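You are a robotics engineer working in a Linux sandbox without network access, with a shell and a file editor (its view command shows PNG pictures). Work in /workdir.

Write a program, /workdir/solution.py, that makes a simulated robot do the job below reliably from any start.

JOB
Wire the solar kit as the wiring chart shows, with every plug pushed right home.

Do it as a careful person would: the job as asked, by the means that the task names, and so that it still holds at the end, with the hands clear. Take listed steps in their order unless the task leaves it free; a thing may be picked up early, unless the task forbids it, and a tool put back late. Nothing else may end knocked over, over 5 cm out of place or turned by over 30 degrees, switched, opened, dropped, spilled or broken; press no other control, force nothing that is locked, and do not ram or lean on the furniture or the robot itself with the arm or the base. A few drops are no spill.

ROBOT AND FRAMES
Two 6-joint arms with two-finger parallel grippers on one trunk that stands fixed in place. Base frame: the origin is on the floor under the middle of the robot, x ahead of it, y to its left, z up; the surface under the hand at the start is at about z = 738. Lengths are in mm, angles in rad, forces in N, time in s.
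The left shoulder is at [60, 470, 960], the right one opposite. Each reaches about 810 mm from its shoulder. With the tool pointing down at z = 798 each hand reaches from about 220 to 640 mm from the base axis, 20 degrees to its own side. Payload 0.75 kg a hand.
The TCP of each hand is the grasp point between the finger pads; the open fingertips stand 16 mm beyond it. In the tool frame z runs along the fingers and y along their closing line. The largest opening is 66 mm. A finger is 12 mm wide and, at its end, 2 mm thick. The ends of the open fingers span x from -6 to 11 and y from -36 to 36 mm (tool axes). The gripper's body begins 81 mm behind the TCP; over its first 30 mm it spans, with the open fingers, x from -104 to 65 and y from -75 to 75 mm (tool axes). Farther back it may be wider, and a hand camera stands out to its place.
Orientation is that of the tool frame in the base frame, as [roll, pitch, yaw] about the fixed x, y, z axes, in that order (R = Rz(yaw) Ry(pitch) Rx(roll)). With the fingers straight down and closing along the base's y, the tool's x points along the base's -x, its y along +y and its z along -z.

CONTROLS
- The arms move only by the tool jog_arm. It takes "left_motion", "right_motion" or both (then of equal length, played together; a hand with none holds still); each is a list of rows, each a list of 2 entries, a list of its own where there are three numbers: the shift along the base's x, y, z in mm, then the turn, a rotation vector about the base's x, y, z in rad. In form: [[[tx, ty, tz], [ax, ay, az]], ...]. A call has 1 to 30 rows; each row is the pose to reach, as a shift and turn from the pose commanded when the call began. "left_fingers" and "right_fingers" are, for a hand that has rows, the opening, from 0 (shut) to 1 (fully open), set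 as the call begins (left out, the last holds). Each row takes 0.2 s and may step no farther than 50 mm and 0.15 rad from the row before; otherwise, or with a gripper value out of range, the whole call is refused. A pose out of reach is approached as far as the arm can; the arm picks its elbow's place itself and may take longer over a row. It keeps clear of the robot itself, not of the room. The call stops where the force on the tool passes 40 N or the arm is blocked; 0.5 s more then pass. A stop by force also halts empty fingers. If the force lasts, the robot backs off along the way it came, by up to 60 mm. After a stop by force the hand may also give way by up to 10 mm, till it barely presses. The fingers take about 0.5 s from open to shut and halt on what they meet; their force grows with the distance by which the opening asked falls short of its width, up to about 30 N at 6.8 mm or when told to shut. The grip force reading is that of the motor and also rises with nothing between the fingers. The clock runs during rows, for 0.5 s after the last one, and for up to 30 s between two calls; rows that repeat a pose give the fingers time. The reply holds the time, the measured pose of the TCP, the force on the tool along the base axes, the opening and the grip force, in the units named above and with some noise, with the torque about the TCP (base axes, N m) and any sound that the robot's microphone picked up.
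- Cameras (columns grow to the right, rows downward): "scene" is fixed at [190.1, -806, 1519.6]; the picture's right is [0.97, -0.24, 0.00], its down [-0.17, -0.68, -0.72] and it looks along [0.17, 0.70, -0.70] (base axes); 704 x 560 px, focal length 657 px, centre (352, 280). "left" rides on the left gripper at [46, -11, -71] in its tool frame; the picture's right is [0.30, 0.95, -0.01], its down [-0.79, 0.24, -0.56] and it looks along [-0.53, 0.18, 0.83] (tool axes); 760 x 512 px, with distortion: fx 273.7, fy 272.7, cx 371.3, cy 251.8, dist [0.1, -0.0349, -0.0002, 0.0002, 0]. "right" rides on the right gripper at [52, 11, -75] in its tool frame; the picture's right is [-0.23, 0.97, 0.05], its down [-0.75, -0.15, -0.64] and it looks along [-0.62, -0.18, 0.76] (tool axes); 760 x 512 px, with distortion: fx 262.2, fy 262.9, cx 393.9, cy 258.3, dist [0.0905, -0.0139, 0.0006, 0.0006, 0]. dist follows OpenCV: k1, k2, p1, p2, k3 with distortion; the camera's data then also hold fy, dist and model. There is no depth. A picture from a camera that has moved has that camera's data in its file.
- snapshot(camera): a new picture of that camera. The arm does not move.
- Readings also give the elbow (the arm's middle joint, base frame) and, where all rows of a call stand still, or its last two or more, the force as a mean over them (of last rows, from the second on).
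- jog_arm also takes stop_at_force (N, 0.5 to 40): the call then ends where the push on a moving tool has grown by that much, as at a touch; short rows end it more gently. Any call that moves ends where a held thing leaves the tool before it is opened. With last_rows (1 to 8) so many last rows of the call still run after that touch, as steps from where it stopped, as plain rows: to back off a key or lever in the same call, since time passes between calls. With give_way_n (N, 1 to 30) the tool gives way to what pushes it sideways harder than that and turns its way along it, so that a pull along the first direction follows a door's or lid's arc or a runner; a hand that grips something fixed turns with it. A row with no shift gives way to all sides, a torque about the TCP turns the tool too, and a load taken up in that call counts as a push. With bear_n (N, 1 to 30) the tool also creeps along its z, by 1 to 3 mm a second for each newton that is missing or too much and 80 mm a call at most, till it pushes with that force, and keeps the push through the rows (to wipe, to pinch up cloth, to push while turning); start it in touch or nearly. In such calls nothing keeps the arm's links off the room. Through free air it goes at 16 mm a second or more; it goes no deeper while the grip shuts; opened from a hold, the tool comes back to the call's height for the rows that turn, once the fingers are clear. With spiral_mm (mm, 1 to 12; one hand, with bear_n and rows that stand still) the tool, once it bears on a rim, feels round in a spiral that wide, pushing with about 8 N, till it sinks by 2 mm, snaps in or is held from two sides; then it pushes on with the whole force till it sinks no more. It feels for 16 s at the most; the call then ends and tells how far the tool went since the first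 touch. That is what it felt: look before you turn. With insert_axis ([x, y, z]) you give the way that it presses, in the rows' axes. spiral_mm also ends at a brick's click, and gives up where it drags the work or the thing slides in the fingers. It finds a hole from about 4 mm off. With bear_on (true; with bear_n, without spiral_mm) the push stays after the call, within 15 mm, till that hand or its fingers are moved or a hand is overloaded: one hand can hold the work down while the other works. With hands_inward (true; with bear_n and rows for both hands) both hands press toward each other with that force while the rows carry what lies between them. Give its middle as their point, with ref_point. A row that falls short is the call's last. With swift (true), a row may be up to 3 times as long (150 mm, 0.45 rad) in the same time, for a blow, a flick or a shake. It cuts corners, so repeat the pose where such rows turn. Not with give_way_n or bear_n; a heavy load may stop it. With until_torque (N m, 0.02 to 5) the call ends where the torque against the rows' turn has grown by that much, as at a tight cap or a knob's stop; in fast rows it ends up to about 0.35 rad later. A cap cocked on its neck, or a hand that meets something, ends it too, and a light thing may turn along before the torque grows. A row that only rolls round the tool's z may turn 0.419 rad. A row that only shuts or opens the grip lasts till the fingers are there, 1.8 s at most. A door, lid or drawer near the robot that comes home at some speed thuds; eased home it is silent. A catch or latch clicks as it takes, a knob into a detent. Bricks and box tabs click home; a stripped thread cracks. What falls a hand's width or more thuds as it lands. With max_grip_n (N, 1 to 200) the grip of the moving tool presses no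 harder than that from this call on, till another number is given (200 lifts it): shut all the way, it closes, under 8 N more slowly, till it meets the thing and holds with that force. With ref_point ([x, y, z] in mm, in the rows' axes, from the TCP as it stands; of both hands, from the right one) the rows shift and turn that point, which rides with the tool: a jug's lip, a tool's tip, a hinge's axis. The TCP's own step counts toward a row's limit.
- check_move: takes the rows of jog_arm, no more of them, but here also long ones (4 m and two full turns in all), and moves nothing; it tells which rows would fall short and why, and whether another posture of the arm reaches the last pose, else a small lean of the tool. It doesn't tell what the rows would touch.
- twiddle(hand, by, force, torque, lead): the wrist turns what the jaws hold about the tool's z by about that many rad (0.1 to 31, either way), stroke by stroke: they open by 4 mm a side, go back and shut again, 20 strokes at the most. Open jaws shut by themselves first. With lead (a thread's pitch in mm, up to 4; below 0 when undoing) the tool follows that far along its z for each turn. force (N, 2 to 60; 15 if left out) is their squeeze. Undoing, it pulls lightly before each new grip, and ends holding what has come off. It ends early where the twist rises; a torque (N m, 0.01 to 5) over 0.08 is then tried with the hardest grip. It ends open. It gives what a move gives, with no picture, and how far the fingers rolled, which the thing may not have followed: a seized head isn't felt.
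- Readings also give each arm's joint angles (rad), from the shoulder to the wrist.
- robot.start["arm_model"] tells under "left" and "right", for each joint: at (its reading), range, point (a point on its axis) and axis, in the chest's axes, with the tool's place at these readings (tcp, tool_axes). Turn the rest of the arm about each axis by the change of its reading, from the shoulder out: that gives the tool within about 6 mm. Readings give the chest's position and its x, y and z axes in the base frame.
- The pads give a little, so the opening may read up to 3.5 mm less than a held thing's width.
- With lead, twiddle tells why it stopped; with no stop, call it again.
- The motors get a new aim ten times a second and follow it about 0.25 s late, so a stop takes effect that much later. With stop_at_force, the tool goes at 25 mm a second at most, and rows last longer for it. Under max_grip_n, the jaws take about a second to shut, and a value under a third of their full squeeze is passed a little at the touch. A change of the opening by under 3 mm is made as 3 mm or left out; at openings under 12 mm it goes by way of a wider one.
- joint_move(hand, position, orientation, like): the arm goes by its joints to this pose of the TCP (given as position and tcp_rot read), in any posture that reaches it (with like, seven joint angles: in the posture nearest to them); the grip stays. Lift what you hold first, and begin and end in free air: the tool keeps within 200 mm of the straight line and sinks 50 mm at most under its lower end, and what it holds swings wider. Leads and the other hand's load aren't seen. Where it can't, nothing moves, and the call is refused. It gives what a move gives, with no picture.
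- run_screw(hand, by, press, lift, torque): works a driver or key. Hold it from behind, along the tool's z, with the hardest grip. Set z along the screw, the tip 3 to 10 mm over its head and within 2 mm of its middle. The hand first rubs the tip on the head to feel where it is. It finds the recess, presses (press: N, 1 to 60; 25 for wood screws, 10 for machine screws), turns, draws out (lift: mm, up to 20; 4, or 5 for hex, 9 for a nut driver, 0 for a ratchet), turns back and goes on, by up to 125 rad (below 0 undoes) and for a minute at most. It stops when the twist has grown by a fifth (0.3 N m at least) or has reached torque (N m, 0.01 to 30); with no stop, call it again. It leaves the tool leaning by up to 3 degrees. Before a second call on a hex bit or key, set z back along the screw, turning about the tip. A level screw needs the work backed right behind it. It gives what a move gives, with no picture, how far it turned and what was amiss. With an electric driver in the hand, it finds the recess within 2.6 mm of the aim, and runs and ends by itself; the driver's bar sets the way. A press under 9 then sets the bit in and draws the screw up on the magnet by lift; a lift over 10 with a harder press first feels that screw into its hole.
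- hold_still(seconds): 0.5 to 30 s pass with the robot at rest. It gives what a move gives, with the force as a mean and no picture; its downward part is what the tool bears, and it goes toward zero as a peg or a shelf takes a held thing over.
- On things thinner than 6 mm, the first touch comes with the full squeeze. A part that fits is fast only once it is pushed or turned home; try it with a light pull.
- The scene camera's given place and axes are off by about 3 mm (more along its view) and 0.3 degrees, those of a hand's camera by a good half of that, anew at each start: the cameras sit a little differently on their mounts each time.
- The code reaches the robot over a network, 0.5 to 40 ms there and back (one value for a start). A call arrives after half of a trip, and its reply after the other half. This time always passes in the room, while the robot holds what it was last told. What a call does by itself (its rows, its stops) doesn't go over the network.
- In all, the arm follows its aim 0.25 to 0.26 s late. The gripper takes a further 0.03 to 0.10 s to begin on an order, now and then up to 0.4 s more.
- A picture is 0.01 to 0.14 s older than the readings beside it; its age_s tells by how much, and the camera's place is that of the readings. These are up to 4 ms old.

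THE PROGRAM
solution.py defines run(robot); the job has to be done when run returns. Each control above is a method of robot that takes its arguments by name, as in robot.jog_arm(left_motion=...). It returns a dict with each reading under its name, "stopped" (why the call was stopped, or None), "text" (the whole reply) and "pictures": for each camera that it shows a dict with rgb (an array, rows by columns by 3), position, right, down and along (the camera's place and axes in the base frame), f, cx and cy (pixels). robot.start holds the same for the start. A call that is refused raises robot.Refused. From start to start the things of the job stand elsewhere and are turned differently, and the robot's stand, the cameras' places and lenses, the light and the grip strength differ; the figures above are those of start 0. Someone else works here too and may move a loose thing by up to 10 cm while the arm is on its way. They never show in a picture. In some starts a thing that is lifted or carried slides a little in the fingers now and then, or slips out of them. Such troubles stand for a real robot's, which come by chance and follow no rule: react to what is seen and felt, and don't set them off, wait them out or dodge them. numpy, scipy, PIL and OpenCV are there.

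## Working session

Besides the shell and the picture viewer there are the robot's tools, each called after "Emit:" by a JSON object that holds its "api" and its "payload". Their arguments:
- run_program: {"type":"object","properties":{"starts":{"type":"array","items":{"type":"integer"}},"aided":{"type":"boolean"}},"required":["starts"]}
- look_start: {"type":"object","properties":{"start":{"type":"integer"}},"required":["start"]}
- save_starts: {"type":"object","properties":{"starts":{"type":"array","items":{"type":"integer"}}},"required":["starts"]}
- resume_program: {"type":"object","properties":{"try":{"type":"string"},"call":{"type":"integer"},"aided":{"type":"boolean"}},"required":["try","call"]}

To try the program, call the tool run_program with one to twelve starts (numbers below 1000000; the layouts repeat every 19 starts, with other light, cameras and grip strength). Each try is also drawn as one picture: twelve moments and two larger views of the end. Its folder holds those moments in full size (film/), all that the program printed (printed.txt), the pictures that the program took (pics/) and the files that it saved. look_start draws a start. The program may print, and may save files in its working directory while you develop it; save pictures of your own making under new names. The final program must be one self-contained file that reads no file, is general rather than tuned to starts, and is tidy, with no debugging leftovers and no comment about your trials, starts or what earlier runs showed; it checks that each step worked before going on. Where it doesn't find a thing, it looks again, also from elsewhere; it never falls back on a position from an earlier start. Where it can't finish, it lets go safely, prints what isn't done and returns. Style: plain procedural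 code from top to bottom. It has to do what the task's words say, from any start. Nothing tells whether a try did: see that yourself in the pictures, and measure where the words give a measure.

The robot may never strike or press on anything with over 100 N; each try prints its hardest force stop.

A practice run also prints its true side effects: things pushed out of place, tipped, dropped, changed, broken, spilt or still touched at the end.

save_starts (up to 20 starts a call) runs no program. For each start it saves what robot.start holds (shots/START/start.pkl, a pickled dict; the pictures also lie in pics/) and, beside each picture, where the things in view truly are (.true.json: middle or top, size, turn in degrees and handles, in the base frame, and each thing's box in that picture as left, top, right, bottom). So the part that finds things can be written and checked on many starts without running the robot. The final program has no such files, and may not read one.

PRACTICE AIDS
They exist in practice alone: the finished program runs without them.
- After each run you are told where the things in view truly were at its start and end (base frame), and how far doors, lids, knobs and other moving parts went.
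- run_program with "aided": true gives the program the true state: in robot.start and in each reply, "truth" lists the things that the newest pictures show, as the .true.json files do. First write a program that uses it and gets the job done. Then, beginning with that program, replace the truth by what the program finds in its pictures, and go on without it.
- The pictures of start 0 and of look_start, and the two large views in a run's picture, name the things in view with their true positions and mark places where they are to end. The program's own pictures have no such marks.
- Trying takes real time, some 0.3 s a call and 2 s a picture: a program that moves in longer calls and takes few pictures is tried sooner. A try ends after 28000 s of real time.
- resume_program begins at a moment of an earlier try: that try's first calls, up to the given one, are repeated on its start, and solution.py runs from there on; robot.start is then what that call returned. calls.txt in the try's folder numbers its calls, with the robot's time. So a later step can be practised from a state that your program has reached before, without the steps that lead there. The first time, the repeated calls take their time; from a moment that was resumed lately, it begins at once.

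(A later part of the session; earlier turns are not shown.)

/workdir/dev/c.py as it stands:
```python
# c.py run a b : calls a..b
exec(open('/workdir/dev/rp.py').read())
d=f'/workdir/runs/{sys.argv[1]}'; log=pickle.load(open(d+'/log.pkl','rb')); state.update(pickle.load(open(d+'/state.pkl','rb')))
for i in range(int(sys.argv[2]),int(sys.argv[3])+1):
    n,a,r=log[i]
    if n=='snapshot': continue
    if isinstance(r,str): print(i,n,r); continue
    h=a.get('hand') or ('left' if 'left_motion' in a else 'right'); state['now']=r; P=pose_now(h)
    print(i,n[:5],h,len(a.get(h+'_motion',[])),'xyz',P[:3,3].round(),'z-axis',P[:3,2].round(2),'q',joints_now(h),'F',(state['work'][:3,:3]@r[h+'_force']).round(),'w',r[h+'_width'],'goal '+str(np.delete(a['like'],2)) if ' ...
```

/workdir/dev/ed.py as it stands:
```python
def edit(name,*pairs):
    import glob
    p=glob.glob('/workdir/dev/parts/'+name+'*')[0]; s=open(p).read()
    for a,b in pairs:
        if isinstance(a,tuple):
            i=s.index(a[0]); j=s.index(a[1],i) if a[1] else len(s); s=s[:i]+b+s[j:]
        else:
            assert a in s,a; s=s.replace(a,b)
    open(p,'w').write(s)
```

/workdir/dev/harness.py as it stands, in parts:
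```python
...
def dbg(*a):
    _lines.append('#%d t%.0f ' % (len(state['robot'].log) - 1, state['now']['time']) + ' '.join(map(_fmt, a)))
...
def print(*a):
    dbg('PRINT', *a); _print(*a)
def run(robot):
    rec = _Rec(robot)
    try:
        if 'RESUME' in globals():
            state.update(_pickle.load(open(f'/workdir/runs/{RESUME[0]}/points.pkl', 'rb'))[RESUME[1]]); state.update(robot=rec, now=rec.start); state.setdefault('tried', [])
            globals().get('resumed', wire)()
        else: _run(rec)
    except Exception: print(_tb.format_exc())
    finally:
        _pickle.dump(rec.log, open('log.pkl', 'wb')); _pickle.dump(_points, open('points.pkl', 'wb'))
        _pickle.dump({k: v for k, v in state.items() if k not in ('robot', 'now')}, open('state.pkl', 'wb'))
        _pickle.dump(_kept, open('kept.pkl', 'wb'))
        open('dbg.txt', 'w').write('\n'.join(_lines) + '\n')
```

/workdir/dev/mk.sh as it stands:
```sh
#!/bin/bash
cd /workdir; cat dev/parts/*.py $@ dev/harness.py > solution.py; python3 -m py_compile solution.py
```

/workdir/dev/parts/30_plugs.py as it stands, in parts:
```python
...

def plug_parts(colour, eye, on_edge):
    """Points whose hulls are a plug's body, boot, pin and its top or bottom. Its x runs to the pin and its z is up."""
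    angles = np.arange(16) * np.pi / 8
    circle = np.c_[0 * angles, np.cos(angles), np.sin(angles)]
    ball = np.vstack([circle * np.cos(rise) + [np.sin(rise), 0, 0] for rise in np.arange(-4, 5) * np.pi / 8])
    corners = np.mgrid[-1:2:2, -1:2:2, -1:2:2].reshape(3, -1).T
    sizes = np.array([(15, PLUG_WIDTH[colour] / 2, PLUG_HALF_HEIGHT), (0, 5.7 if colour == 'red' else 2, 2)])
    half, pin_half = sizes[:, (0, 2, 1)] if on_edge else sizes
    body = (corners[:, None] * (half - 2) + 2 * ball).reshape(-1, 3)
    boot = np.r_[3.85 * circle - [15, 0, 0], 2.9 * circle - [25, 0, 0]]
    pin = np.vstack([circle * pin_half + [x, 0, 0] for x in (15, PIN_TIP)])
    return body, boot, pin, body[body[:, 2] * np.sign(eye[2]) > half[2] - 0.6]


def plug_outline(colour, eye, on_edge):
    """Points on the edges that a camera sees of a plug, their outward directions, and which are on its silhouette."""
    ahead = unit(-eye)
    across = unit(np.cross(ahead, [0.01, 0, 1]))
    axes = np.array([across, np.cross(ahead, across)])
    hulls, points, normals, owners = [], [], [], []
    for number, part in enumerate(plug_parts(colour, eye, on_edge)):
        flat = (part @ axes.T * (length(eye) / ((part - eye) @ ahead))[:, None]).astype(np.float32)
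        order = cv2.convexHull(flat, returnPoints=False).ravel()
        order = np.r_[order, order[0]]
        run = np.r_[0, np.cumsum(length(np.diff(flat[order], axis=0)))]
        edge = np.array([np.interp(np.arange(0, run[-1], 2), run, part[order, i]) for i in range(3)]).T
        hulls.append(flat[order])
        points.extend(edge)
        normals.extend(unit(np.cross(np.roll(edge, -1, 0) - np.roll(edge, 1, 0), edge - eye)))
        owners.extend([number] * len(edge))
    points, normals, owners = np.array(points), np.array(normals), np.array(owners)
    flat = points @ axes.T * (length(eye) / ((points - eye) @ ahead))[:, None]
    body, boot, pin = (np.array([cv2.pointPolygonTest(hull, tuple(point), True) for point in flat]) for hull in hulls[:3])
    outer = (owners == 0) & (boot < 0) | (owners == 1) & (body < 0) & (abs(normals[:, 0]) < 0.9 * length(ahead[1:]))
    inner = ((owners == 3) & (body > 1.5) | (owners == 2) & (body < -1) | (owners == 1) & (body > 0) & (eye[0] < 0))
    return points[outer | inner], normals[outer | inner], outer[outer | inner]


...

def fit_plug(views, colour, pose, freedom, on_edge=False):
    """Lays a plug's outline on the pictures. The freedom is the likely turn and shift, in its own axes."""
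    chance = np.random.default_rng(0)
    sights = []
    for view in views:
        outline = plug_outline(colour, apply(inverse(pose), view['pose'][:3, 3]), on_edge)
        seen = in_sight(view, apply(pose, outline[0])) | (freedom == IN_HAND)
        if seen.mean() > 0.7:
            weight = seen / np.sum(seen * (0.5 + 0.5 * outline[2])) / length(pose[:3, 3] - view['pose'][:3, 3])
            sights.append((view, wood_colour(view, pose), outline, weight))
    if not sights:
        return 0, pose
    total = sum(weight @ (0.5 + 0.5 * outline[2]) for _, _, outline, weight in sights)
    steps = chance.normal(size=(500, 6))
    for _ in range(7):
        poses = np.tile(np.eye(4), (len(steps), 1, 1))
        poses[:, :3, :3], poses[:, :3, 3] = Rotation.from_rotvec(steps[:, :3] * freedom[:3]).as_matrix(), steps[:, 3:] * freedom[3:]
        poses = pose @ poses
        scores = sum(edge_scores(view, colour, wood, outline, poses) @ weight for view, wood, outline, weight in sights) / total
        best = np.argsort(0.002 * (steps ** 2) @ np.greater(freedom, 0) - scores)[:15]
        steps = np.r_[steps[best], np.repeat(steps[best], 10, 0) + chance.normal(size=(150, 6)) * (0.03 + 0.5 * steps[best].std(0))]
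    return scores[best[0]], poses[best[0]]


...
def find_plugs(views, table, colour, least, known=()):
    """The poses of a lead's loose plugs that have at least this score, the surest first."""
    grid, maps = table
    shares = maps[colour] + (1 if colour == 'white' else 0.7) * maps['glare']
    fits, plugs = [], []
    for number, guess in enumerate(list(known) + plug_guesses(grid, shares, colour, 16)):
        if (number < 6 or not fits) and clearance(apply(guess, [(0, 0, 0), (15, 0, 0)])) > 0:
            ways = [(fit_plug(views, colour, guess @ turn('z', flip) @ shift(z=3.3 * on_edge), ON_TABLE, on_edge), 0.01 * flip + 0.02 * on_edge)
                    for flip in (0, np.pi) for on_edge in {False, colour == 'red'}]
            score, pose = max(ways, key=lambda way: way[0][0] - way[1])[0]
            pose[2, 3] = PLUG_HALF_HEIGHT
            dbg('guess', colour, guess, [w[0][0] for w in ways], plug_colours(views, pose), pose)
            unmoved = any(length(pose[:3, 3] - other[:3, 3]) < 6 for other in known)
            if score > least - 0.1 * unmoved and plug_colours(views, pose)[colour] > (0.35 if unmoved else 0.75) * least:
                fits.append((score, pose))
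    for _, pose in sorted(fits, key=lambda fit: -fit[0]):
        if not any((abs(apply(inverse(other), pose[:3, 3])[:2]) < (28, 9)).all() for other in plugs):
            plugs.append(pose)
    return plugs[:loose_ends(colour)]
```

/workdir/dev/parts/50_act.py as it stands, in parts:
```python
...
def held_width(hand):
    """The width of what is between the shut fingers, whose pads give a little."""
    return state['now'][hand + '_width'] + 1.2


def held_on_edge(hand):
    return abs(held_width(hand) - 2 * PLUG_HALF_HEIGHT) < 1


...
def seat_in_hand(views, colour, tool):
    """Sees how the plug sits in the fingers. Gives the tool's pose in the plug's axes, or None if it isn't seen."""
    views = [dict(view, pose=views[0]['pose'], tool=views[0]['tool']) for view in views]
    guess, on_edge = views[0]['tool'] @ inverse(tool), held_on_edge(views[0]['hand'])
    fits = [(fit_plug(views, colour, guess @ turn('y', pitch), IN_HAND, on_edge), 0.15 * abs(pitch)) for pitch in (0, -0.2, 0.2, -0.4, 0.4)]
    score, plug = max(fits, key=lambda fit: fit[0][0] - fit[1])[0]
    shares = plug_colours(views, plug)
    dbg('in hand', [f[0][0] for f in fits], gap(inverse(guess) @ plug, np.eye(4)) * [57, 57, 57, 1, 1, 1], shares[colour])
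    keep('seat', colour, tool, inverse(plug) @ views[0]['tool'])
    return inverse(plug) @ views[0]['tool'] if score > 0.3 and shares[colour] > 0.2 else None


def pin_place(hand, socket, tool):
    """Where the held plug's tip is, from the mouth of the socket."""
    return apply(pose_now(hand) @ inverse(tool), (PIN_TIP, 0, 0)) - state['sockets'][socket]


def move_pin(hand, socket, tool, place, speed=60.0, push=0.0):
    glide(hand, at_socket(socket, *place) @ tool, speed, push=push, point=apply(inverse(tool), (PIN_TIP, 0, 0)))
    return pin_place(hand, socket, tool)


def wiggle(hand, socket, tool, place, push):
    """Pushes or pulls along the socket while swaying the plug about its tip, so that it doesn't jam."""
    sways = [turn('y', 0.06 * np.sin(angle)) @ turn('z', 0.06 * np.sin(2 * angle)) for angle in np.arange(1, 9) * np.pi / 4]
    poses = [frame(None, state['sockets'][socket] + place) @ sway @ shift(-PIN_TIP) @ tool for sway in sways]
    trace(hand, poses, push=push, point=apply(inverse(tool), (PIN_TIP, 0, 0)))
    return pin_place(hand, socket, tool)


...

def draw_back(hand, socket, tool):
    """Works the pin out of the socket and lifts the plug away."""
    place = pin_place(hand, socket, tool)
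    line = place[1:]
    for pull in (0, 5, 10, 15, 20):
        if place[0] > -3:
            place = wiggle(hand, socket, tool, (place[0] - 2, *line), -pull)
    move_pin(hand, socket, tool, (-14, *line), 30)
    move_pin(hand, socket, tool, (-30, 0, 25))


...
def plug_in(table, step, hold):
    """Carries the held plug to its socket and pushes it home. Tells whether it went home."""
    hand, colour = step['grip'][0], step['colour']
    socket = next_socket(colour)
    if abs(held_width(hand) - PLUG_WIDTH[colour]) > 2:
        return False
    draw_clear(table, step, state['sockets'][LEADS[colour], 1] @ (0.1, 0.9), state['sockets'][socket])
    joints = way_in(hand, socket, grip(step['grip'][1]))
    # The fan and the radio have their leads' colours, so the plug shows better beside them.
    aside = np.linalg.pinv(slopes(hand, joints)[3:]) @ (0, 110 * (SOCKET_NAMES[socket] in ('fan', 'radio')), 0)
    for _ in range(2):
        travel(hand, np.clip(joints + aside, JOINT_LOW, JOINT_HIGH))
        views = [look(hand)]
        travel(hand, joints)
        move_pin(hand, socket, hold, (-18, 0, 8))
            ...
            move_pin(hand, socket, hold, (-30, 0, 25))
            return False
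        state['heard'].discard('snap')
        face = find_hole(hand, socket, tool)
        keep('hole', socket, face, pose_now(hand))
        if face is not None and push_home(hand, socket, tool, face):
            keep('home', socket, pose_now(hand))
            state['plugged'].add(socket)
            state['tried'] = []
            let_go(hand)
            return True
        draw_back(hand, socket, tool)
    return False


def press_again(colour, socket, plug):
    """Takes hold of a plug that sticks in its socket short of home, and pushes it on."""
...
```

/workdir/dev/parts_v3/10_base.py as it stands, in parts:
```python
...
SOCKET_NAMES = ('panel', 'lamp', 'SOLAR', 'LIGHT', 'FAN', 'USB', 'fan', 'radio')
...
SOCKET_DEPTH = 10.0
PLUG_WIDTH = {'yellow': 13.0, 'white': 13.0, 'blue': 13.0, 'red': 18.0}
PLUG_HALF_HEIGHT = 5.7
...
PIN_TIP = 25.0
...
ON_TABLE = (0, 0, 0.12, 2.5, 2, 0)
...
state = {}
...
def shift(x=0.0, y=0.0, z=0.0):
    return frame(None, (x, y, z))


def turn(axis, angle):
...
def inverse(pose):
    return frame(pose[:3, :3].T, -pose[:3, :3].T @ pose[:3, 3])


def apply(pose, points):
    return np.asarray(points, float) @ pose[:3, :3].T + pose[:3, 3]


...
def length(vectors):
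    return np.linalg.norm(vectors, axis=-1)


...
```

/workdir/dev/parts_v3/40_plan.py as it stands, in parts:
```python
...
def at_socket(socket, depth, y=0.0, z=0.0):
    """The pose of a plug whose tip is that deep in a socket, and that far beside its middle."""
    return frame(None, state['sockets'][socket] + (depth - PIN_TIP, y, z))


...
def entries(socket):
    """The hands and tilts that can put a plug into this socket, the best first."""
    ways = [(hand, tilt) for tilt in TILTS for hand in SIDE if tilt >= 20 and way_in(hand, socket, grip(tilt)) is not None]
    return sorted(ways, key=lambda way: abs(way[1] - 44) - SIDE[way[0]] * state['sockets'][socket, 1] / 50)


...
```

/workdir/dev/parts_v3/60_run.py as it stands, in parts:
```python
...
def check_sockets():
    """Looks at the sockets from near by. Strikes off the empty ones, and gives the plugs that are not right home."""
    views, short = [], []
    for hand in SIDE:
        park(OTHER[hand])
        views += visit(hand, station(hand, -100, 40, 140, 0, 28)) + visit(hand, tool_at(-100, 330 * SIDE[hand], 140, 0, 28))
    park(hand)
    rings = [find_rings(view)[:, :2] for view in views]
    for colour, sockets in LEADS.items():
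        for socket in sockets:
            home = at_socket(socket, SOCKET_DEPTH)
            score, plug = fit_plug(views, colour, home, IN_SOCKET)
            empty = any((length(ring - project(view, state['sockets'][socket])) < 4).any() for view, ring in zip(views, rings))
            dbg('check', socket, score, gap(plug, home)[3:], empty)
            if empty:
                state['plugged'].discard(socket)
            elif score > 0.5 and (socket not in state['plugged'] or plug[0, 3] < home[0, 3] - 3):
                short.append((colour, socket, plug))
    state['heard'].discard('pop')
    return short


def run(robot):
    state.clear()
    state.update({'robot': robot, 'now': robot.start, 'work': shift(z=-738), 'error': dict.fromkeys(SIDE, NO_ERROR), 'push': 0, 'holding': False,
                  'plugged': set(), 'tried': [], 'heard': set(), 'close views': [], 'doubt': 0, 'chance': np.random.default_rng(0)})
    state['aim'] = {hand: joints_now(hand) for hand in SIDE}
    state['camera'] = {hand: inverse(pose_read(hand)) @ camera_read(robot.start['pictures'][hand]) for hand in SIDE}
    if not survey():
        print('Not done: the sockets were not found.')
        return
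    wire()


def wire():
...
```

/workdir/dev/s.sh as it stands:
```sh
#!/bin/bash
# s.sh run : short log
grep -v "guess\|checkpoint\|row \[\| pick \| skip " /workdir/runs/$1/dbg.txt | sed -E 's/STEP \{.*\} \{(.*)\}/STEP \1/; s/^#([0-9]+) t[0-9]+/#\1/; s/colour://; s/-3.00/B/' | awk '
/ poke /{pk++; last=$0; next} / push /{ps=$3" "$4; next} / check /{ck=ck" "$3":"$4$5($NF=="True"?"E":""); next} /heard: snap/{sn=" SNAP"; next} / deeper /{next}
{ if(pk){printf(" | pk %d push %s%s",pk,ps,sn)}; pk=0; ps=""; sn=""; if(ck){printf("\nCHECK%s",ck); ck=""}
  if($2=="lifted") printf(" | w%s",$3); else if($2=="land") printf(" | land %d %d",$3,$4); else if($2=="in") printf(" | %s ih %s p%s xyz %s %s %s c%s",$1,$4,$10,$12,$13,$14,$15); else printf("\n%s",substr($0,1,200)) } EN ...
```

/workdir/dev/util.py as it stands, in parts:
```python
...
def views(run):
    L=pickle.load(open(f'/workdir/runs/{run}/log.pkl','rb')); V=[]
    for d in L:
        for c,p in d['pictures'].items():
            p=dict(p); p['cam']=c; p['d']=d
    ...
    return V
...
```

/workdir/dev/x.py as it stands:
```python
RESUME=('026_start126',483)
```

```bash
cd /workdir && python3 - <<'E'
exec(open('/workdir/dev/ed.py').read())
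edit('30',
("def plug_parts(colour, eye, on_edge):","def plug_parts(colour, eye, roll):"),
(("    sizes = np.array([(15, PLUG_WIDTH","def plug_outline"),
"""    body = (corners[:, None] * (13, PLUG_WIDTH[colour] / 2 - 2, PLUG_HALF_HEIGHT - 2) + 2 * ball).reshape(-1, 3)
    boot = np.r_[3.85 * circle - [15, 0, 0], 2.9 * circle - [25, 0, 0]]
    pin = np.vstack([circle * (0, 5.7 if colour == 'red' else 2, 2) + [x, 0, 0] for x in (15, PIN_TIP)])
    height = apply(turn('x', round(roll / (np.pi / 2)) * np.pi / 2), body)[:, 2] * np.sign(eye[2])
    return [apply(turn('x', roll), part) for part in (body, boot, pin, body[height > height.max() - 0.6])]


"""),
("def plug_outline(colour, eye, on_edge):","def plug_outline(colour, eye, roll):"),
("plug_parts(colour, eye, on_edge)","plug_parts(colour, eye, roll)"),
("freedom, on_edge=False):","freedom, roll=0.0):"),
("view['pose'][:3, 3]), on_edge)","view['pose'][:3, 3]), roll)"),
(("            ways = [(fit_plug(views, colour, guess @ turn('z', flip)","            score, pose = max"),
"""            ways = [(fit_plug(views, colour, guess @ turn('z', flip) @ shift(z=2.1 * roll), ON_TABLE, roll), 0.01 * flip + 0.013 * roll)
                    for flip in (0, np.pi) for roll in {0, np.pi / 2 * (colour == 'red')}]
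"""),
)
edit('50',
("""    guess, on_edge = views[0]['tool'] @ inverse(tool), held_on_edge(views[0]['hand'])
""","""    guess = views[0]['tool'] @ inverse(tool)
    roll = np.pi / 2 if held_on_edge(views[0]['hand']) else 0.75 * state['wide']
"""),
("IN_HAND, on_edge)","IN_HAND, roll)"),
("""    if abs(held_width(hand) - PLUG_WIDTH[colour]) > 2:
        return False
""","""    # Too wide a hold may be a cable caught with the plug. If it comes again the plug is on its corner, which suits a round pin.
    excess, allowed = held_width(hand) - PLUG_WIDTH[colour], 5 if state['wide'] and colour != 'red' else 2
    state['wide'] = excess > 2
    if not -2 < excess < allowed:
        return False
"""),
("""            state['tried'] = []
""","""            state.update(tried=[], wide=False)
"""),
)
edit('60',("'holding': False,","'holding': False, 'wide': False,"))
E
sed -i "s/state.setdefault('tried', \[\])/state.setdefault('tried', []); state.setdefault('wide', False)/" dev/harness.py
grep -n on_edge dev/parts/*; grep checkpoint runs/028_start135/dbg.txt | tr '\n' ' '; echo "RESUME=('028_start135',358)" > dev/x.py; dev/mk.sh dev/x.py
```

```text
dev/parts/50_act.py:9:def held_on_edge(hand):
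dev/parts/50_act.py:90:    if step['colour'] == 'red' and held_on_edge(hand):
dev/parts/50_act.py:125:    roll = np.pi / 2 if held_on_edge(views[0]['hand']) else 0.75 * state['wide']
#60 t72 checkpoint #94 t136 checkpoint #111 t158 checkpoint #141 t198 checkpoint #164 t235 checkpoint #198 t284 checkpoint #228 t324 checkpoint #263 t377 checkpoint #293 t422 checkpoint #319 t461 checkpoint #359 t520 checkpoint #376 t542 checkpoint #393 t565 checkpoint #410 t587 checkpoint #427 t611 checkpoint #444 t633 checkpoint #461 t660 checkpoint #497 t712 checkpoint #514 t736 checkpoint #531 t759 checkpoint #559 t798 checkpoint 
```

```bash
cd /workdir && echo "RESUME=('028_start135',359)" > dev/x.py; dev/mk.sh dev/x.py; sed -n 356,364p runs/028_start135/calls.txt | cut -c1-120
```

```text
356 514.5 s jog_arm
357 515.8 s jog_arm
358 518.4 s joint_move
359 519.5 s jog_arm
360 521.1 s joint_move
361 521.3 s snapshot
362 523.3 s joint_move
363 523.5 s snapshot
364 523.8 s snapshot
```

Emit:
{"api": "resume_program", "payload": {"try": "028_start135", "call": 359}}

```text
start 135: the program ran to its end; ended at 649 s after 93 calls; force stops 0; side effects: none; picture: runs/029_start135/film.png
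truly, at the start (base frame, mm): yellow lead middle [387.0, -58.0, 749.0]; yellow plug middle [487.0, -3.0, 752.0], turned -99.0 degrees; yellow plug middle [489.0, -37.0, 752.0], turned -35.0 degrees; white lead middle [312.0, -380.0, 749.0]; white plug middle [422.0, -441.0, 752.0], turned -168.0 degrees; white plug middle [323.0, -508.0, 752.0], turned -160.0 degrees; blue lead middle [425.0, 255.0, 749.0]; blue plug middle [554.0, 184.0, 752.0], turned -139.0 degrees; blue plug middle [452.0, 166.0, 752.0], turned -111.0 degrees; red lead middle [292.0, -258.0, 750.0]; red plug middle [404.0, -221.0, 752.0], turned -105.0 degrees; red plug middle [394.0, -296.0, 753.0], turned -85.0 degrees
truly, at the end (base frame, mm): yellow lead middle [500.0, 93.0, 773.0]; yellow plug middle [621.0, 219.0, 787.0], turned -102.0 degrees; yellow plug middle [546.0, -106.0, 786.0], turned -106.0 degrees; white lead middle [450.0, -30.0, 766.0]; white plug middle [586.0, 63.0, 787.0], turned -103.0 degrees; white plug middle [535.0, -156.0, 787.0], turned -103.0 degrees; blue lead middle [422.0, -270.0, 783.0]; blue plug middle [472.0, -424.0, 787.0], turned -156.0 degrees; blue plug middle [523.0, -205.0, 787.0], turned -102.0 degrees; red lead middle [386.0, -399.0, 759.0]; red plug middle [512.0, -254.0, 786.0], turned -101.0 degrees; red plug middle [435.0, -578.0, 786.0], turned -107.0 degrees
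All eight plugs are home.
```

```bash
cd /workdir && dev/s.sh 029_start135 | cut -c1-250; python3 dev/c.py 028_start146 108 116 | cut -c1-200; grep -n "^#11[0-9] " runs/028_start146/dbg.txt | grep -v guess| cut -c1-200; grep -n "^#3[56][0-9] " runs/028_start146/dbg.txt | grep -v guess | cut -c1-200
```

```text
#5 STEP blue plug:(-144 -27 -10°) grip:[right 45 B 0] | w17.20
#22 STEP blue plug:(-168 -81 -7°) grip:[right 40 B 0] | w16.80 | land -180 -140 | #39 ih [0.70 p-2.6 xyz -1.1 -0.2 3.3] c0.95 | pk 2 push 13 [9.2 SNAP
#58 STEP blue plug:(-184 -169 -50°) grip:[right 45 B 0] | w13.20 | #68 ih [0.74 p0.6 xyz -0.4 -0.0 0.0] c0.97 | pk 2 push 17 [9.3 SNAP
CHECK 0:0.89[-1.6 2:0.91[-0.1 1:0.73[-0.3 3:0.80[0.2 7:0.72[-1.6 5:0.88[0.1 6:0.74[-0.8 4:0.89[0.7
#93 PRINT All eight plugs are home.
108 jog_a left 2 xyz [-124.  321.   18.] z-axis [ 0.54 -0.35 -0.76] q [ 0.91  0.51  2.39  0.47 -0.46 -0.23] F [0. 1. 2.] w 11.9 
109 jog_a left 4 xyz [-146.  336.   76.] z-axis [ 0.54 -0.35 -0.77] q [ 0.95  0.24  2.5   0.75 -0.34 -0.5 ] F [ 1. -2. -2.] w 11.9 
110 jog_a left 18 xyz [-62.  79.  84.] z-axis [ 0.64  0.   -0.76] q [ 1.18  1.03  0.89 -0.81  1.1   1.5 ] F [-1.  5.  1.] w 11.9 
112 jog_a left 4 xyz [-53.  75.  59.] z-axis [ 0.64 -0.   -0.77] q [ 1.17  1.1   0.82 -0.81  1.09  1.49] F [-2.  5.  2.] w 11.9 
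114 jog_a left 3 xyz [-65.  74.  76.] z-axis [ 0.64  0.   -0.77] q [ 1.19  1.05  0.85 -0.81  1.11  1.49] F [ 2. -5. -2.] w 11.9 
115 jog_a left 6 xyz [-151.   54.   84.] z-axis [ 0.6  -0.25 -0.76] q [ 1.31  0.84  1.27 -0.91  0.79  1.47] F [-0. -0.  1.] w 11.9 
116 jog_a left 4 xyz [-129.   44.   19.] z-axis [ 0.59 -0.25 -0.77] q [ 1.27  1.02  1.14 -0.94  0.73  1.47] F [-2.  4.  3.] w 11.9 
40:#113 t159 in hand [0.75 0.72 0.74 0.62 0.52] [-0.8 -0.4 0.5 1.0 0.7 0.1] 1.00
247:#353 t505 in hand [0.39 0.38 0.42 0.38 0.41] [1.0 0.9 0.3 -0.3 -0.8 0.7] 0.95
248:#356 t509 poke [0.0 8.0] [-2.2 -0.2 9.1] [3.3 -0.1 7.7]
249:#357 t510 deeper 3.10
250:#360 t514 poke [0.0 0.0] [0.9 -0.9 0.2] [5.8 -0.3 2.2]
251:#361 t516 push 9 [3.3 -0.0 1.7] [-9.6 1.1 -1.1]
252:#362 t518 push 13 [3.9 0.1 1.7] [-10.6 1.5 -2.9]
253:#363 t520 push 17 [4.6 0.4 1.4] [-16.3 -0.7 -0.7]
254:#364 t523 push 20 [5.6 1.0 1.0] [-18.0 0.5 -3.0]
255:#365 t525 push 23 [6.5 0.8 0.5] [-19.7 0.5 -2.5]
256:#366 t527 push 26 [8.6 1.1 -0.0] [-19.7 2.0 -5.6]
257:#367 t527 TEXT [heard: snap]
258:#367 t529 push 28 [12.2 0.3 -1.2] [-17.9 5.0 -7.7]
```

```bash
cd /workdir && cat > dev/x.py <<'E'
RESUME=('028_start135',359)
_ph=push_home; _n=[0]
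def push_home(hand, socket, tool, face):
    _n[0]+=1
    if _n[0]==2:
        place = pin_place(hand, socket, tool)
        place = wiggle(hand, socket, tool, (place[0] + 0.5, *place[1:]), 4)
        dbg('HALF', place-(face,0,0))
        move_pin(hand, socket, tool, pin_place(hand, socket, tool))
        return True
    return _ph(hand, socket, tool, face)
def resumed():
    wire()
    for c,s in (('white',3),('yellow',0)):
        press_again(c,s,at_socket(s,SOCKET_DEPTH-3))
    check_sockets()
E
dev/mk.sh dev/x.py
```

```text
(no output)
```

Emit:
{"api": "resume_program", "payload": {"try": "028_start135", "call": 359}}

```text
start 135: the program ran to its end; ended at 679 s after 115 calls; force stops 0; side effects: none; picture: runs/030_start135/film.png
truly, at the start (base frame, mm): yellow lead middle [387.0, -58.0, 749.0]; yellow plug middle [487.0, -3.0, 752.0], turned -99.0 degrees; yellow plug middle [489.0, -37.0, 752.0], turned -35.0 degrees; white lead middle [312.0, -380.0, 749.0]; white plug middle [422.0, -441.0, 752.0], turned -168.0 degrees; white plug middle [323.0, -508.0, 752.0], turned -160.0 degrees; blue lead middle [425.0, 255.0, 749.0]; blue plug middle [554.0, 184.0, 752.0], turned -139.0 degrees; blue plug middle [452.0, 166.0, 752.0], turned -111.0 degrees; red lead middle [292.0, -258.0, 750.0]; red plug middle [404.0, -221.0, 752.0], turned -105.0 degrees; red plug middle [394.0, -296.0, 753.0], turned -85.0 degrees
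truly, at the end (base frame, mm): yellow lead middle [500.0, 93.0, 773.0]; yellow plug middle [621.0, 219.0, 787.0], turned -102.0 degrees; yellow plug middle [546.0, -106.0, 786.0], turned -106.0 degrees; white lead middle [450.0, -30.0, 766.0]; white plug middle [586.0, 63.0, 787.0], turned -103.0 degrees; white plug middle [535.0, -156.0, 787.0], turned -103.0 degrees; blue lead middle [421.0, -267.0, 783.0]; blue plug middle [471.0, -423.0, 787.0], turned -129.0 degrees; blue plug middle [523.0, -205.0, 787.0], turned -103.0 degrees; red lead middle [386.0, -399.0, 758.0]; red plug middle [512.0, -254.0, 786.0], turned -101.0 degrees; red plug middle [435.0, -578.0, 786.0], turned -108.0 degrees
All eight plugs are home.
Traceback (most recent call last):
  File "solution.py", line 1464, in run
    globals().get('resumed', wire)()
    ~~~~~~~~~~~~~~~~~~~~~~~~~~~~~~^^
  File "solution.py", line 1416, in resumed
    press_again(c,s,at_socket(s,SOCKET_DEPTH-3))
    ~~~~~~~~~~~^^^^^^^^^^^^^^^^^^^^^^^^^^^^^^^^^
  File "solution.py", line 1248, in press_again
    hand, tilt = entries(socket)[0]
                 ~~~~~~~~~~~~~~~^^^
IndexError: list index out of range
```

```bash
cd /workdir && grep -v guess runs/030_start135/dbg.txt | awk '/HALF/{f=1} f' | cut -c1-150
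```

```text
#76 t626 HALF [3.1 -1.1 0.5]
#81 t632 checkpoint
#92 t646 check 0 0.91 [-1.6 0.4 0.0] False
#92 t646 check 2 0.90 [-0.0 1.1 0.0] False
#92 t646 check 1 0.74 [-0.0 -0.2 0.0] False
#92 t646 check 3 0.83 [0.8 -0.1 0.0] False
#92 t646 check 7 0.73 [-1.6 1.8 0.0] False
#92 t646 check 5 0.88 [0.1 -1.2 0.0] False
#92 t646 check 6 0.74 [-1.8 0.9 0.0] False
#92 t646 check 4 0.83 [-4.5 -1.4 0.0] False
#97 t654 push 9 [16.1 -0.7 0.1] [-7.7 1.1 -2.7]
#98 t656 push 13 [17.4 -0.5 -0.0] [-10.9 1.3 -2.4]
#99 t656 TEXT [heard: snap]
#99 t658 push 17 [21.2 -0.6 0.3] [-11.2 2.8 -3.0]
#104 t666 checkpoint
#115 t679 check 0 0.90 [-1.2 0.4 0.0] False
#115 t679 check 2 0.91 [-0.4 1.1 0.0] False
#115 t679 check 1 0.74 [0.3 -0.2 0.0] False
#115 t679 check 3 0.84 [0.1 0.1 0.0] False
#115 t679 check 7 0.74 [-1.6 2.0 0.0] False
#115 t679 check 5 0.89 [0.0 -1.2 0.0] False
#115 t679 check 6 0.75 [-2.1 0.9 0.0] False
#115 t679 check 4 0.89 [0.7 -0.7 0.0] False
#115 t679 PRINT All eight plugs are home.
#115 t679 PRINT Traceback (most recent call last):
  File "solution.py", line 1464, in run
    globals().get('resumed', wire)()
    ~~~~~~~~~~~~~~~~~~~~~~~~~~~~~~^^
  File "solution.py", line 1416, in resumed
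    press_again(c,s,at_socket(s,SOCKET_DEPTH-3))
    ~~~~~~~~~~~^^^^^^^^^^^^^^^^^^^^^^^^^^^^^^^^^
  File "solution.py", line 1248, in press_again
    hand, tilt = entries(socket)[0]
                 ~~~~~~~~~~~~~~~^^^
IndexError: list index out of range
```

```bash
cd /workdir && python3 - <<'E'
exec(open('/workdir/dev/ed.py').read())
edit('40',
("""    return sorted(ways, key=lambda way: abs(way[1] - 44)""","""    if not ways:
        raise RuntimeError(f'the {SOCKET_NAMES[socket]} socket is out of reach')
    return sorted(ways, key=lambda way: abs(way[1] - 44)"""))
E
cat > dev/x.py <<'E'
RESUME=('028_start135',359)
def resumed():
    for c,s in (('white',3),('yellow',0),('red',7)):
        state['plugged'].discard(s)
        press_again(c,s,at_socket(s,SOCKET_DEPTH-3))
    check_sockets()
E
dev/mk.sh dev/x.py
python3 - <<'E'
import glob,cv2,numpy as np,re
seen={}
for d in sorted(glob.glob('/workdir/runs/0*')):
    s=int(d.split('start')[1]); p=d+'/pics/000_scene.png'
    if s not in seen and s>=98 and cv2.imread(p) is not None: seen[s]=p
ims=[]
for s,p in sorted(seen.items()):
    im=cv2.resize(cv2.imread(p)[20:420,430:704],None,fx=.62,fy=.62,interpolation=cv2.INTER_AREA); cv2.putText(im,str(s),(2,14),0,.5,(0,255,0)); ims.append(im)
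while len(ims)%9: ims.append(0*ims[0])
cv2.imwrite('/workdir/v/a.jpg',np.vstack([np.hstack(ims[i:i+9]) for i in range(0,len(ims),9)]))
E
```

```text
(no output)
```

Emit:
{"api": "resume_program", "payload": {"try": "028_start135", "call": 359}}

```text
start 135: the program ran to its end; ended at 622 s after 59 calls; force stops 0; side effects: none; picture: runs/031_start135/film.png
truly, at the start (base frame, mm): yellow lead middle [387.0, -58.0, 749.0]; yellow plug middle [487.0, -3.0, 752.0], turned -99.0 degrees; yellow plug middle [489.0, -37.0, 752.0], turned -35.0 degrees; white lead middle [312.0, -380.0, 749.0]; white plug middle [422.0, -441.0, 752.0], turned -168.0 degrees; white plug middle [323.0, -508.0, 752.0], turned -160.0 degrees; blue lead middle [425.0, 255.0, 749.0]; blue plug middle [554.0, 184.0, 752.0], turned -139.0 degrees; blue plug middle [452.0, 166.0, 752.0], turned -111.0 degrees; red lead middle [292.0, -258.0, 750.0]; red plug middle [404.0, -221.0, 752.0], turned -105.0 degrees; red plug middle [394.0, -296.0, 753.0], turned -85.0 degrees
truly, at the end (base frame, mm): yellow lead middle [501.0, 93.0, 773.0]; yellow plug middle [623.0, 219.0, 787.0], turned -103.0 degrees; yellow plug middle [546.0, -106.0, 786.0], turned -105.0 degrees; white lead middle [450.0, -30.0, 765.0]; white plug middle [586.0, 63.0, 786.0], turned -103.0 degrees; white plug middle [535.0, -156.0, 787.0], turned -103.0 degrees; blue lead middle [346.0, -40.0, 757.0]; blue plug middle [398.0, -177.0, 755.0], turned -113.0 degrees; blue plug middle [387.0, 77.0, 752.0], turned 111.0 degrees; red lead middle [387.0, -401.0, 759.0]; red plug middle [512.0, -254.0, 786.0], turned -101.0 degrees; red plug middle [436.0, -580.0, 786.0], turned -103.0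 degrees
```

```bash
cd /workdir && grep -v guess runs/031_start135/dbg.txt | cut -c1-150
```

```text
#5 t527 push 9 [17.1 -0.3 -0.6] [-8.8 1.3 -3.3]
#6 t529 push 13 [17.7 -0.4 -0.6] [-10.9 1.2 -2.9]
#7 t532 push 17 [18.4 -0.3 -0.2] [-13.5 2.0 -2.1]
#8 t534 push 20 [19.5 -0.4 -0.5] [-16.2 2.0 -2.0]
#9 t536 push 23 [20.7 -0.7 -0.2] [-18.4 2.4 -3.7]
#10 t538 push 26 [22.4 -0.6 -0.7] [-21.4 2.2 -3.4]
#11 t538 TEXT [stopped in row 8 (right hand): the arm was blocked; the commanded pose is now the measured one]
#21 t555 push 9 [18.2 0.3 -0.4] [-7.3 1.4 1.2]
#22 t557 push 13 [19.1 -0.6 -0.3] [-13.5 1.5 2.4]
#23 t560 push 17 [19.6 -0.5 -0.3] [-16.2 -0.1 0.2]
#24 t562 push 20 [20.8 -0.3 -0.1] [-17.9 -0.0 0.5]
#25 t564 push 23 [22.8 -0.1 -0.2] [-16.3 1.5 0.2]
#26 t566 push 26 [24.5 -0.3 -0.5] [-16.2 -0.7 -1.5]
#27 t568 push 28 [27.5 -0.3 -0.2] [-17.1 -0.2 -0.0]
#37 t588 push 9 [18.9 -0.5 0.1] [-10.4 0.5 -1.4]
#38 t591 push 13 [20.3 -1.0 -0.4] [-15.0 2.2 -2.1]
#39 t593 push 17 [21.5 -1.1 -0.8] [-15.9 0.6 -3.9]
#40 t595 push 20 [23.3 -0.9 -0.1] [-18.5 -0.2 -4.2]
#41 t597 push 23 [26.1 -0.7 -0.2] [-19.0 0.0 -5.9]
#42 t599 push 26 [29.3 -0.8 -0.6] [-21.7 0.8 -7.0]
#43 t601 push 28 [33.0 -0.9 -0.9] [-23.8 0.9 -6.0]
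#59 t622 check 0 0.90 [-0.1 1.0 0.0] False
#59 t622 check 2 0.89 [-0.2 0.6 0.0] False
#59 t622 check 1 0.73 [0.2 -0.2 0.0] False
#59 t622 check 3 0.83 [0.3 -0.1 0.0] False
#59 t622 check 7 0.76 [-0.5 -0.0 0.0] False
#59 t622 check 5 0.88 [-1.1 -1.2 0.0] False
#59 t622 check 6 0.29 [-4.0 -1.1 0.0] True
#59 t622 check 4 0.23 [3.0 -0.1 0.0] True
```

View /workdir/v/a.jpg

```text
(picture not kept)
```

```bash
cd /workdir && cat > dev/t41.py <<'E'
import glob,re,sys,numpy as np
order=[0,2,1,3,7,5,6,4]; rows=[]
for d in sorted(glob.glob('/workdir/runs/'+sys.argv[1])):
    L=open(d+'/dbg.txt').read().split('\n'); snaps=[]; chk={}
    for i,l in enumerate(L):
        if 'snap' in l and 'TEXT' in l:
            m=re.search(r'push (\d+) \[(\S+)',L[i+1])
            if m: snaps.append((int(m.group(1)),float(m.group(2))))
        m=re.search(r' check (\d) \S+ \[(\S+)',l)
        if m: chk[int(m.group(1))]=float(m.group(2))
    if len(snaps)==8: rows+=[(s,p,dp,chk[s]) for s,(p,dp) in zip(order,snaps)]
R=np.array(rows); print(len(R))
for lo,hi in ((0,7.5),(7.5,8),(8,8.5),(8.5,9),(9,9.5),(9.5,10),(10,20)):
    k=(R[:,2]>=lo)&(R[:,2]<hi)
    if k.any(): print('depth at snap',lo,hi,k.sum(),'seen %.2f +- %.2f'%(R[k,3].mean(),R[k,3].std()))
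for s in range(8): k=R[:,0]==s; print('socket',s,'%.2f +- %.2f min %.1f'%(R[k,3].mean(),R[k,3].std(),R[k,3].min()),'depth %.1f'%R[k,2].mean())
E
python3 dev/t41.py '02[368]_*'
```

```text
192
depth at snap 7.5 8 16 seen -1.25 +- 0.83
depth at snap 8 8.5 25 seen -1.02 +- 0.74
depth at snap 8.5 9 25 seen -0.67 +- 0.54
depth at snap 9 9.5 61 seen -0.04 +- 0.72
depth at snap 9.5 10 49 seen -0.03 +- 0.77
depth at snap 10 20 15 seen 0.05 +- 0.95
socket 0 -1.12 +- 0.88 min -3.0 depth 9.6
socket 1 -0.15 +- 0.78 min -1.6 depth 9.1
socket 2 -0.44 +- 0.68 min -1.9 depth 9.0
socket 3 0.25 +- 0.78 min -1.0 depth 9.3
socket 4 0.08 +- 1.04 min -2.2 depth 9.1
socket 5 -0.26 +- 0.61 min -1.6 depth 9.0
socket 6 -0.49 +- 0.71 min -1.9 depth 9.2
socket 7 -0.60 +- 0.64 min -1.6 depth 9.1
```

```bash
cd /workdir && python3 - <<'E'
exec(open('/workdir/dev/ed.py').read())
edit('50',
(("def push_home(","def draw_back("),
'''def push_home(hand, socket, tool, face):
    """Pushes harder and harder till the plug snaps in, and then on to the socket's bottom. Tells whether it snapped."""
    place = pin_place(hand, socket, tool)
    line = place[1:]
    try:
        for push in (9, 13, 17, 20, 23, 26, 28):
            if 'snap' in state['heard'] or length(place[1:] - line) > 4 or push > 13 and place[0] < face + 2.3:
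                break
            place = wiggle(hand, socket, tool, (place[0] + 1.5, *line), push)
            dbg('push', push, place - (face, 0, 0), state['work'][:3, :3] @ state['now'][hand + '_force'])
        if 'snap' in state['heard']:
            for push in (17, 19):
                place = wiggle(hand, socket, tool, (place[0] + 1.5, *line), push)
                dbg('seat', push, place - (face, 0, 0), state['work'][:3, :3] @ state['now'][hand + '_force'])
    except RuntimeError as trouble:
        print(f'The push ended early: {trouble}')
    move_pin(hand, socket, tool, pin_place(hand, socket, tool))
    return 'snap' in state['heard']


'''))
edit('60',("plug[0, 3] < home[0, 3] - 3)","plug[0, 3] < home[0, 3] - 2.3)"))
E
dev/mk.sh
```

```text
(no output)
```

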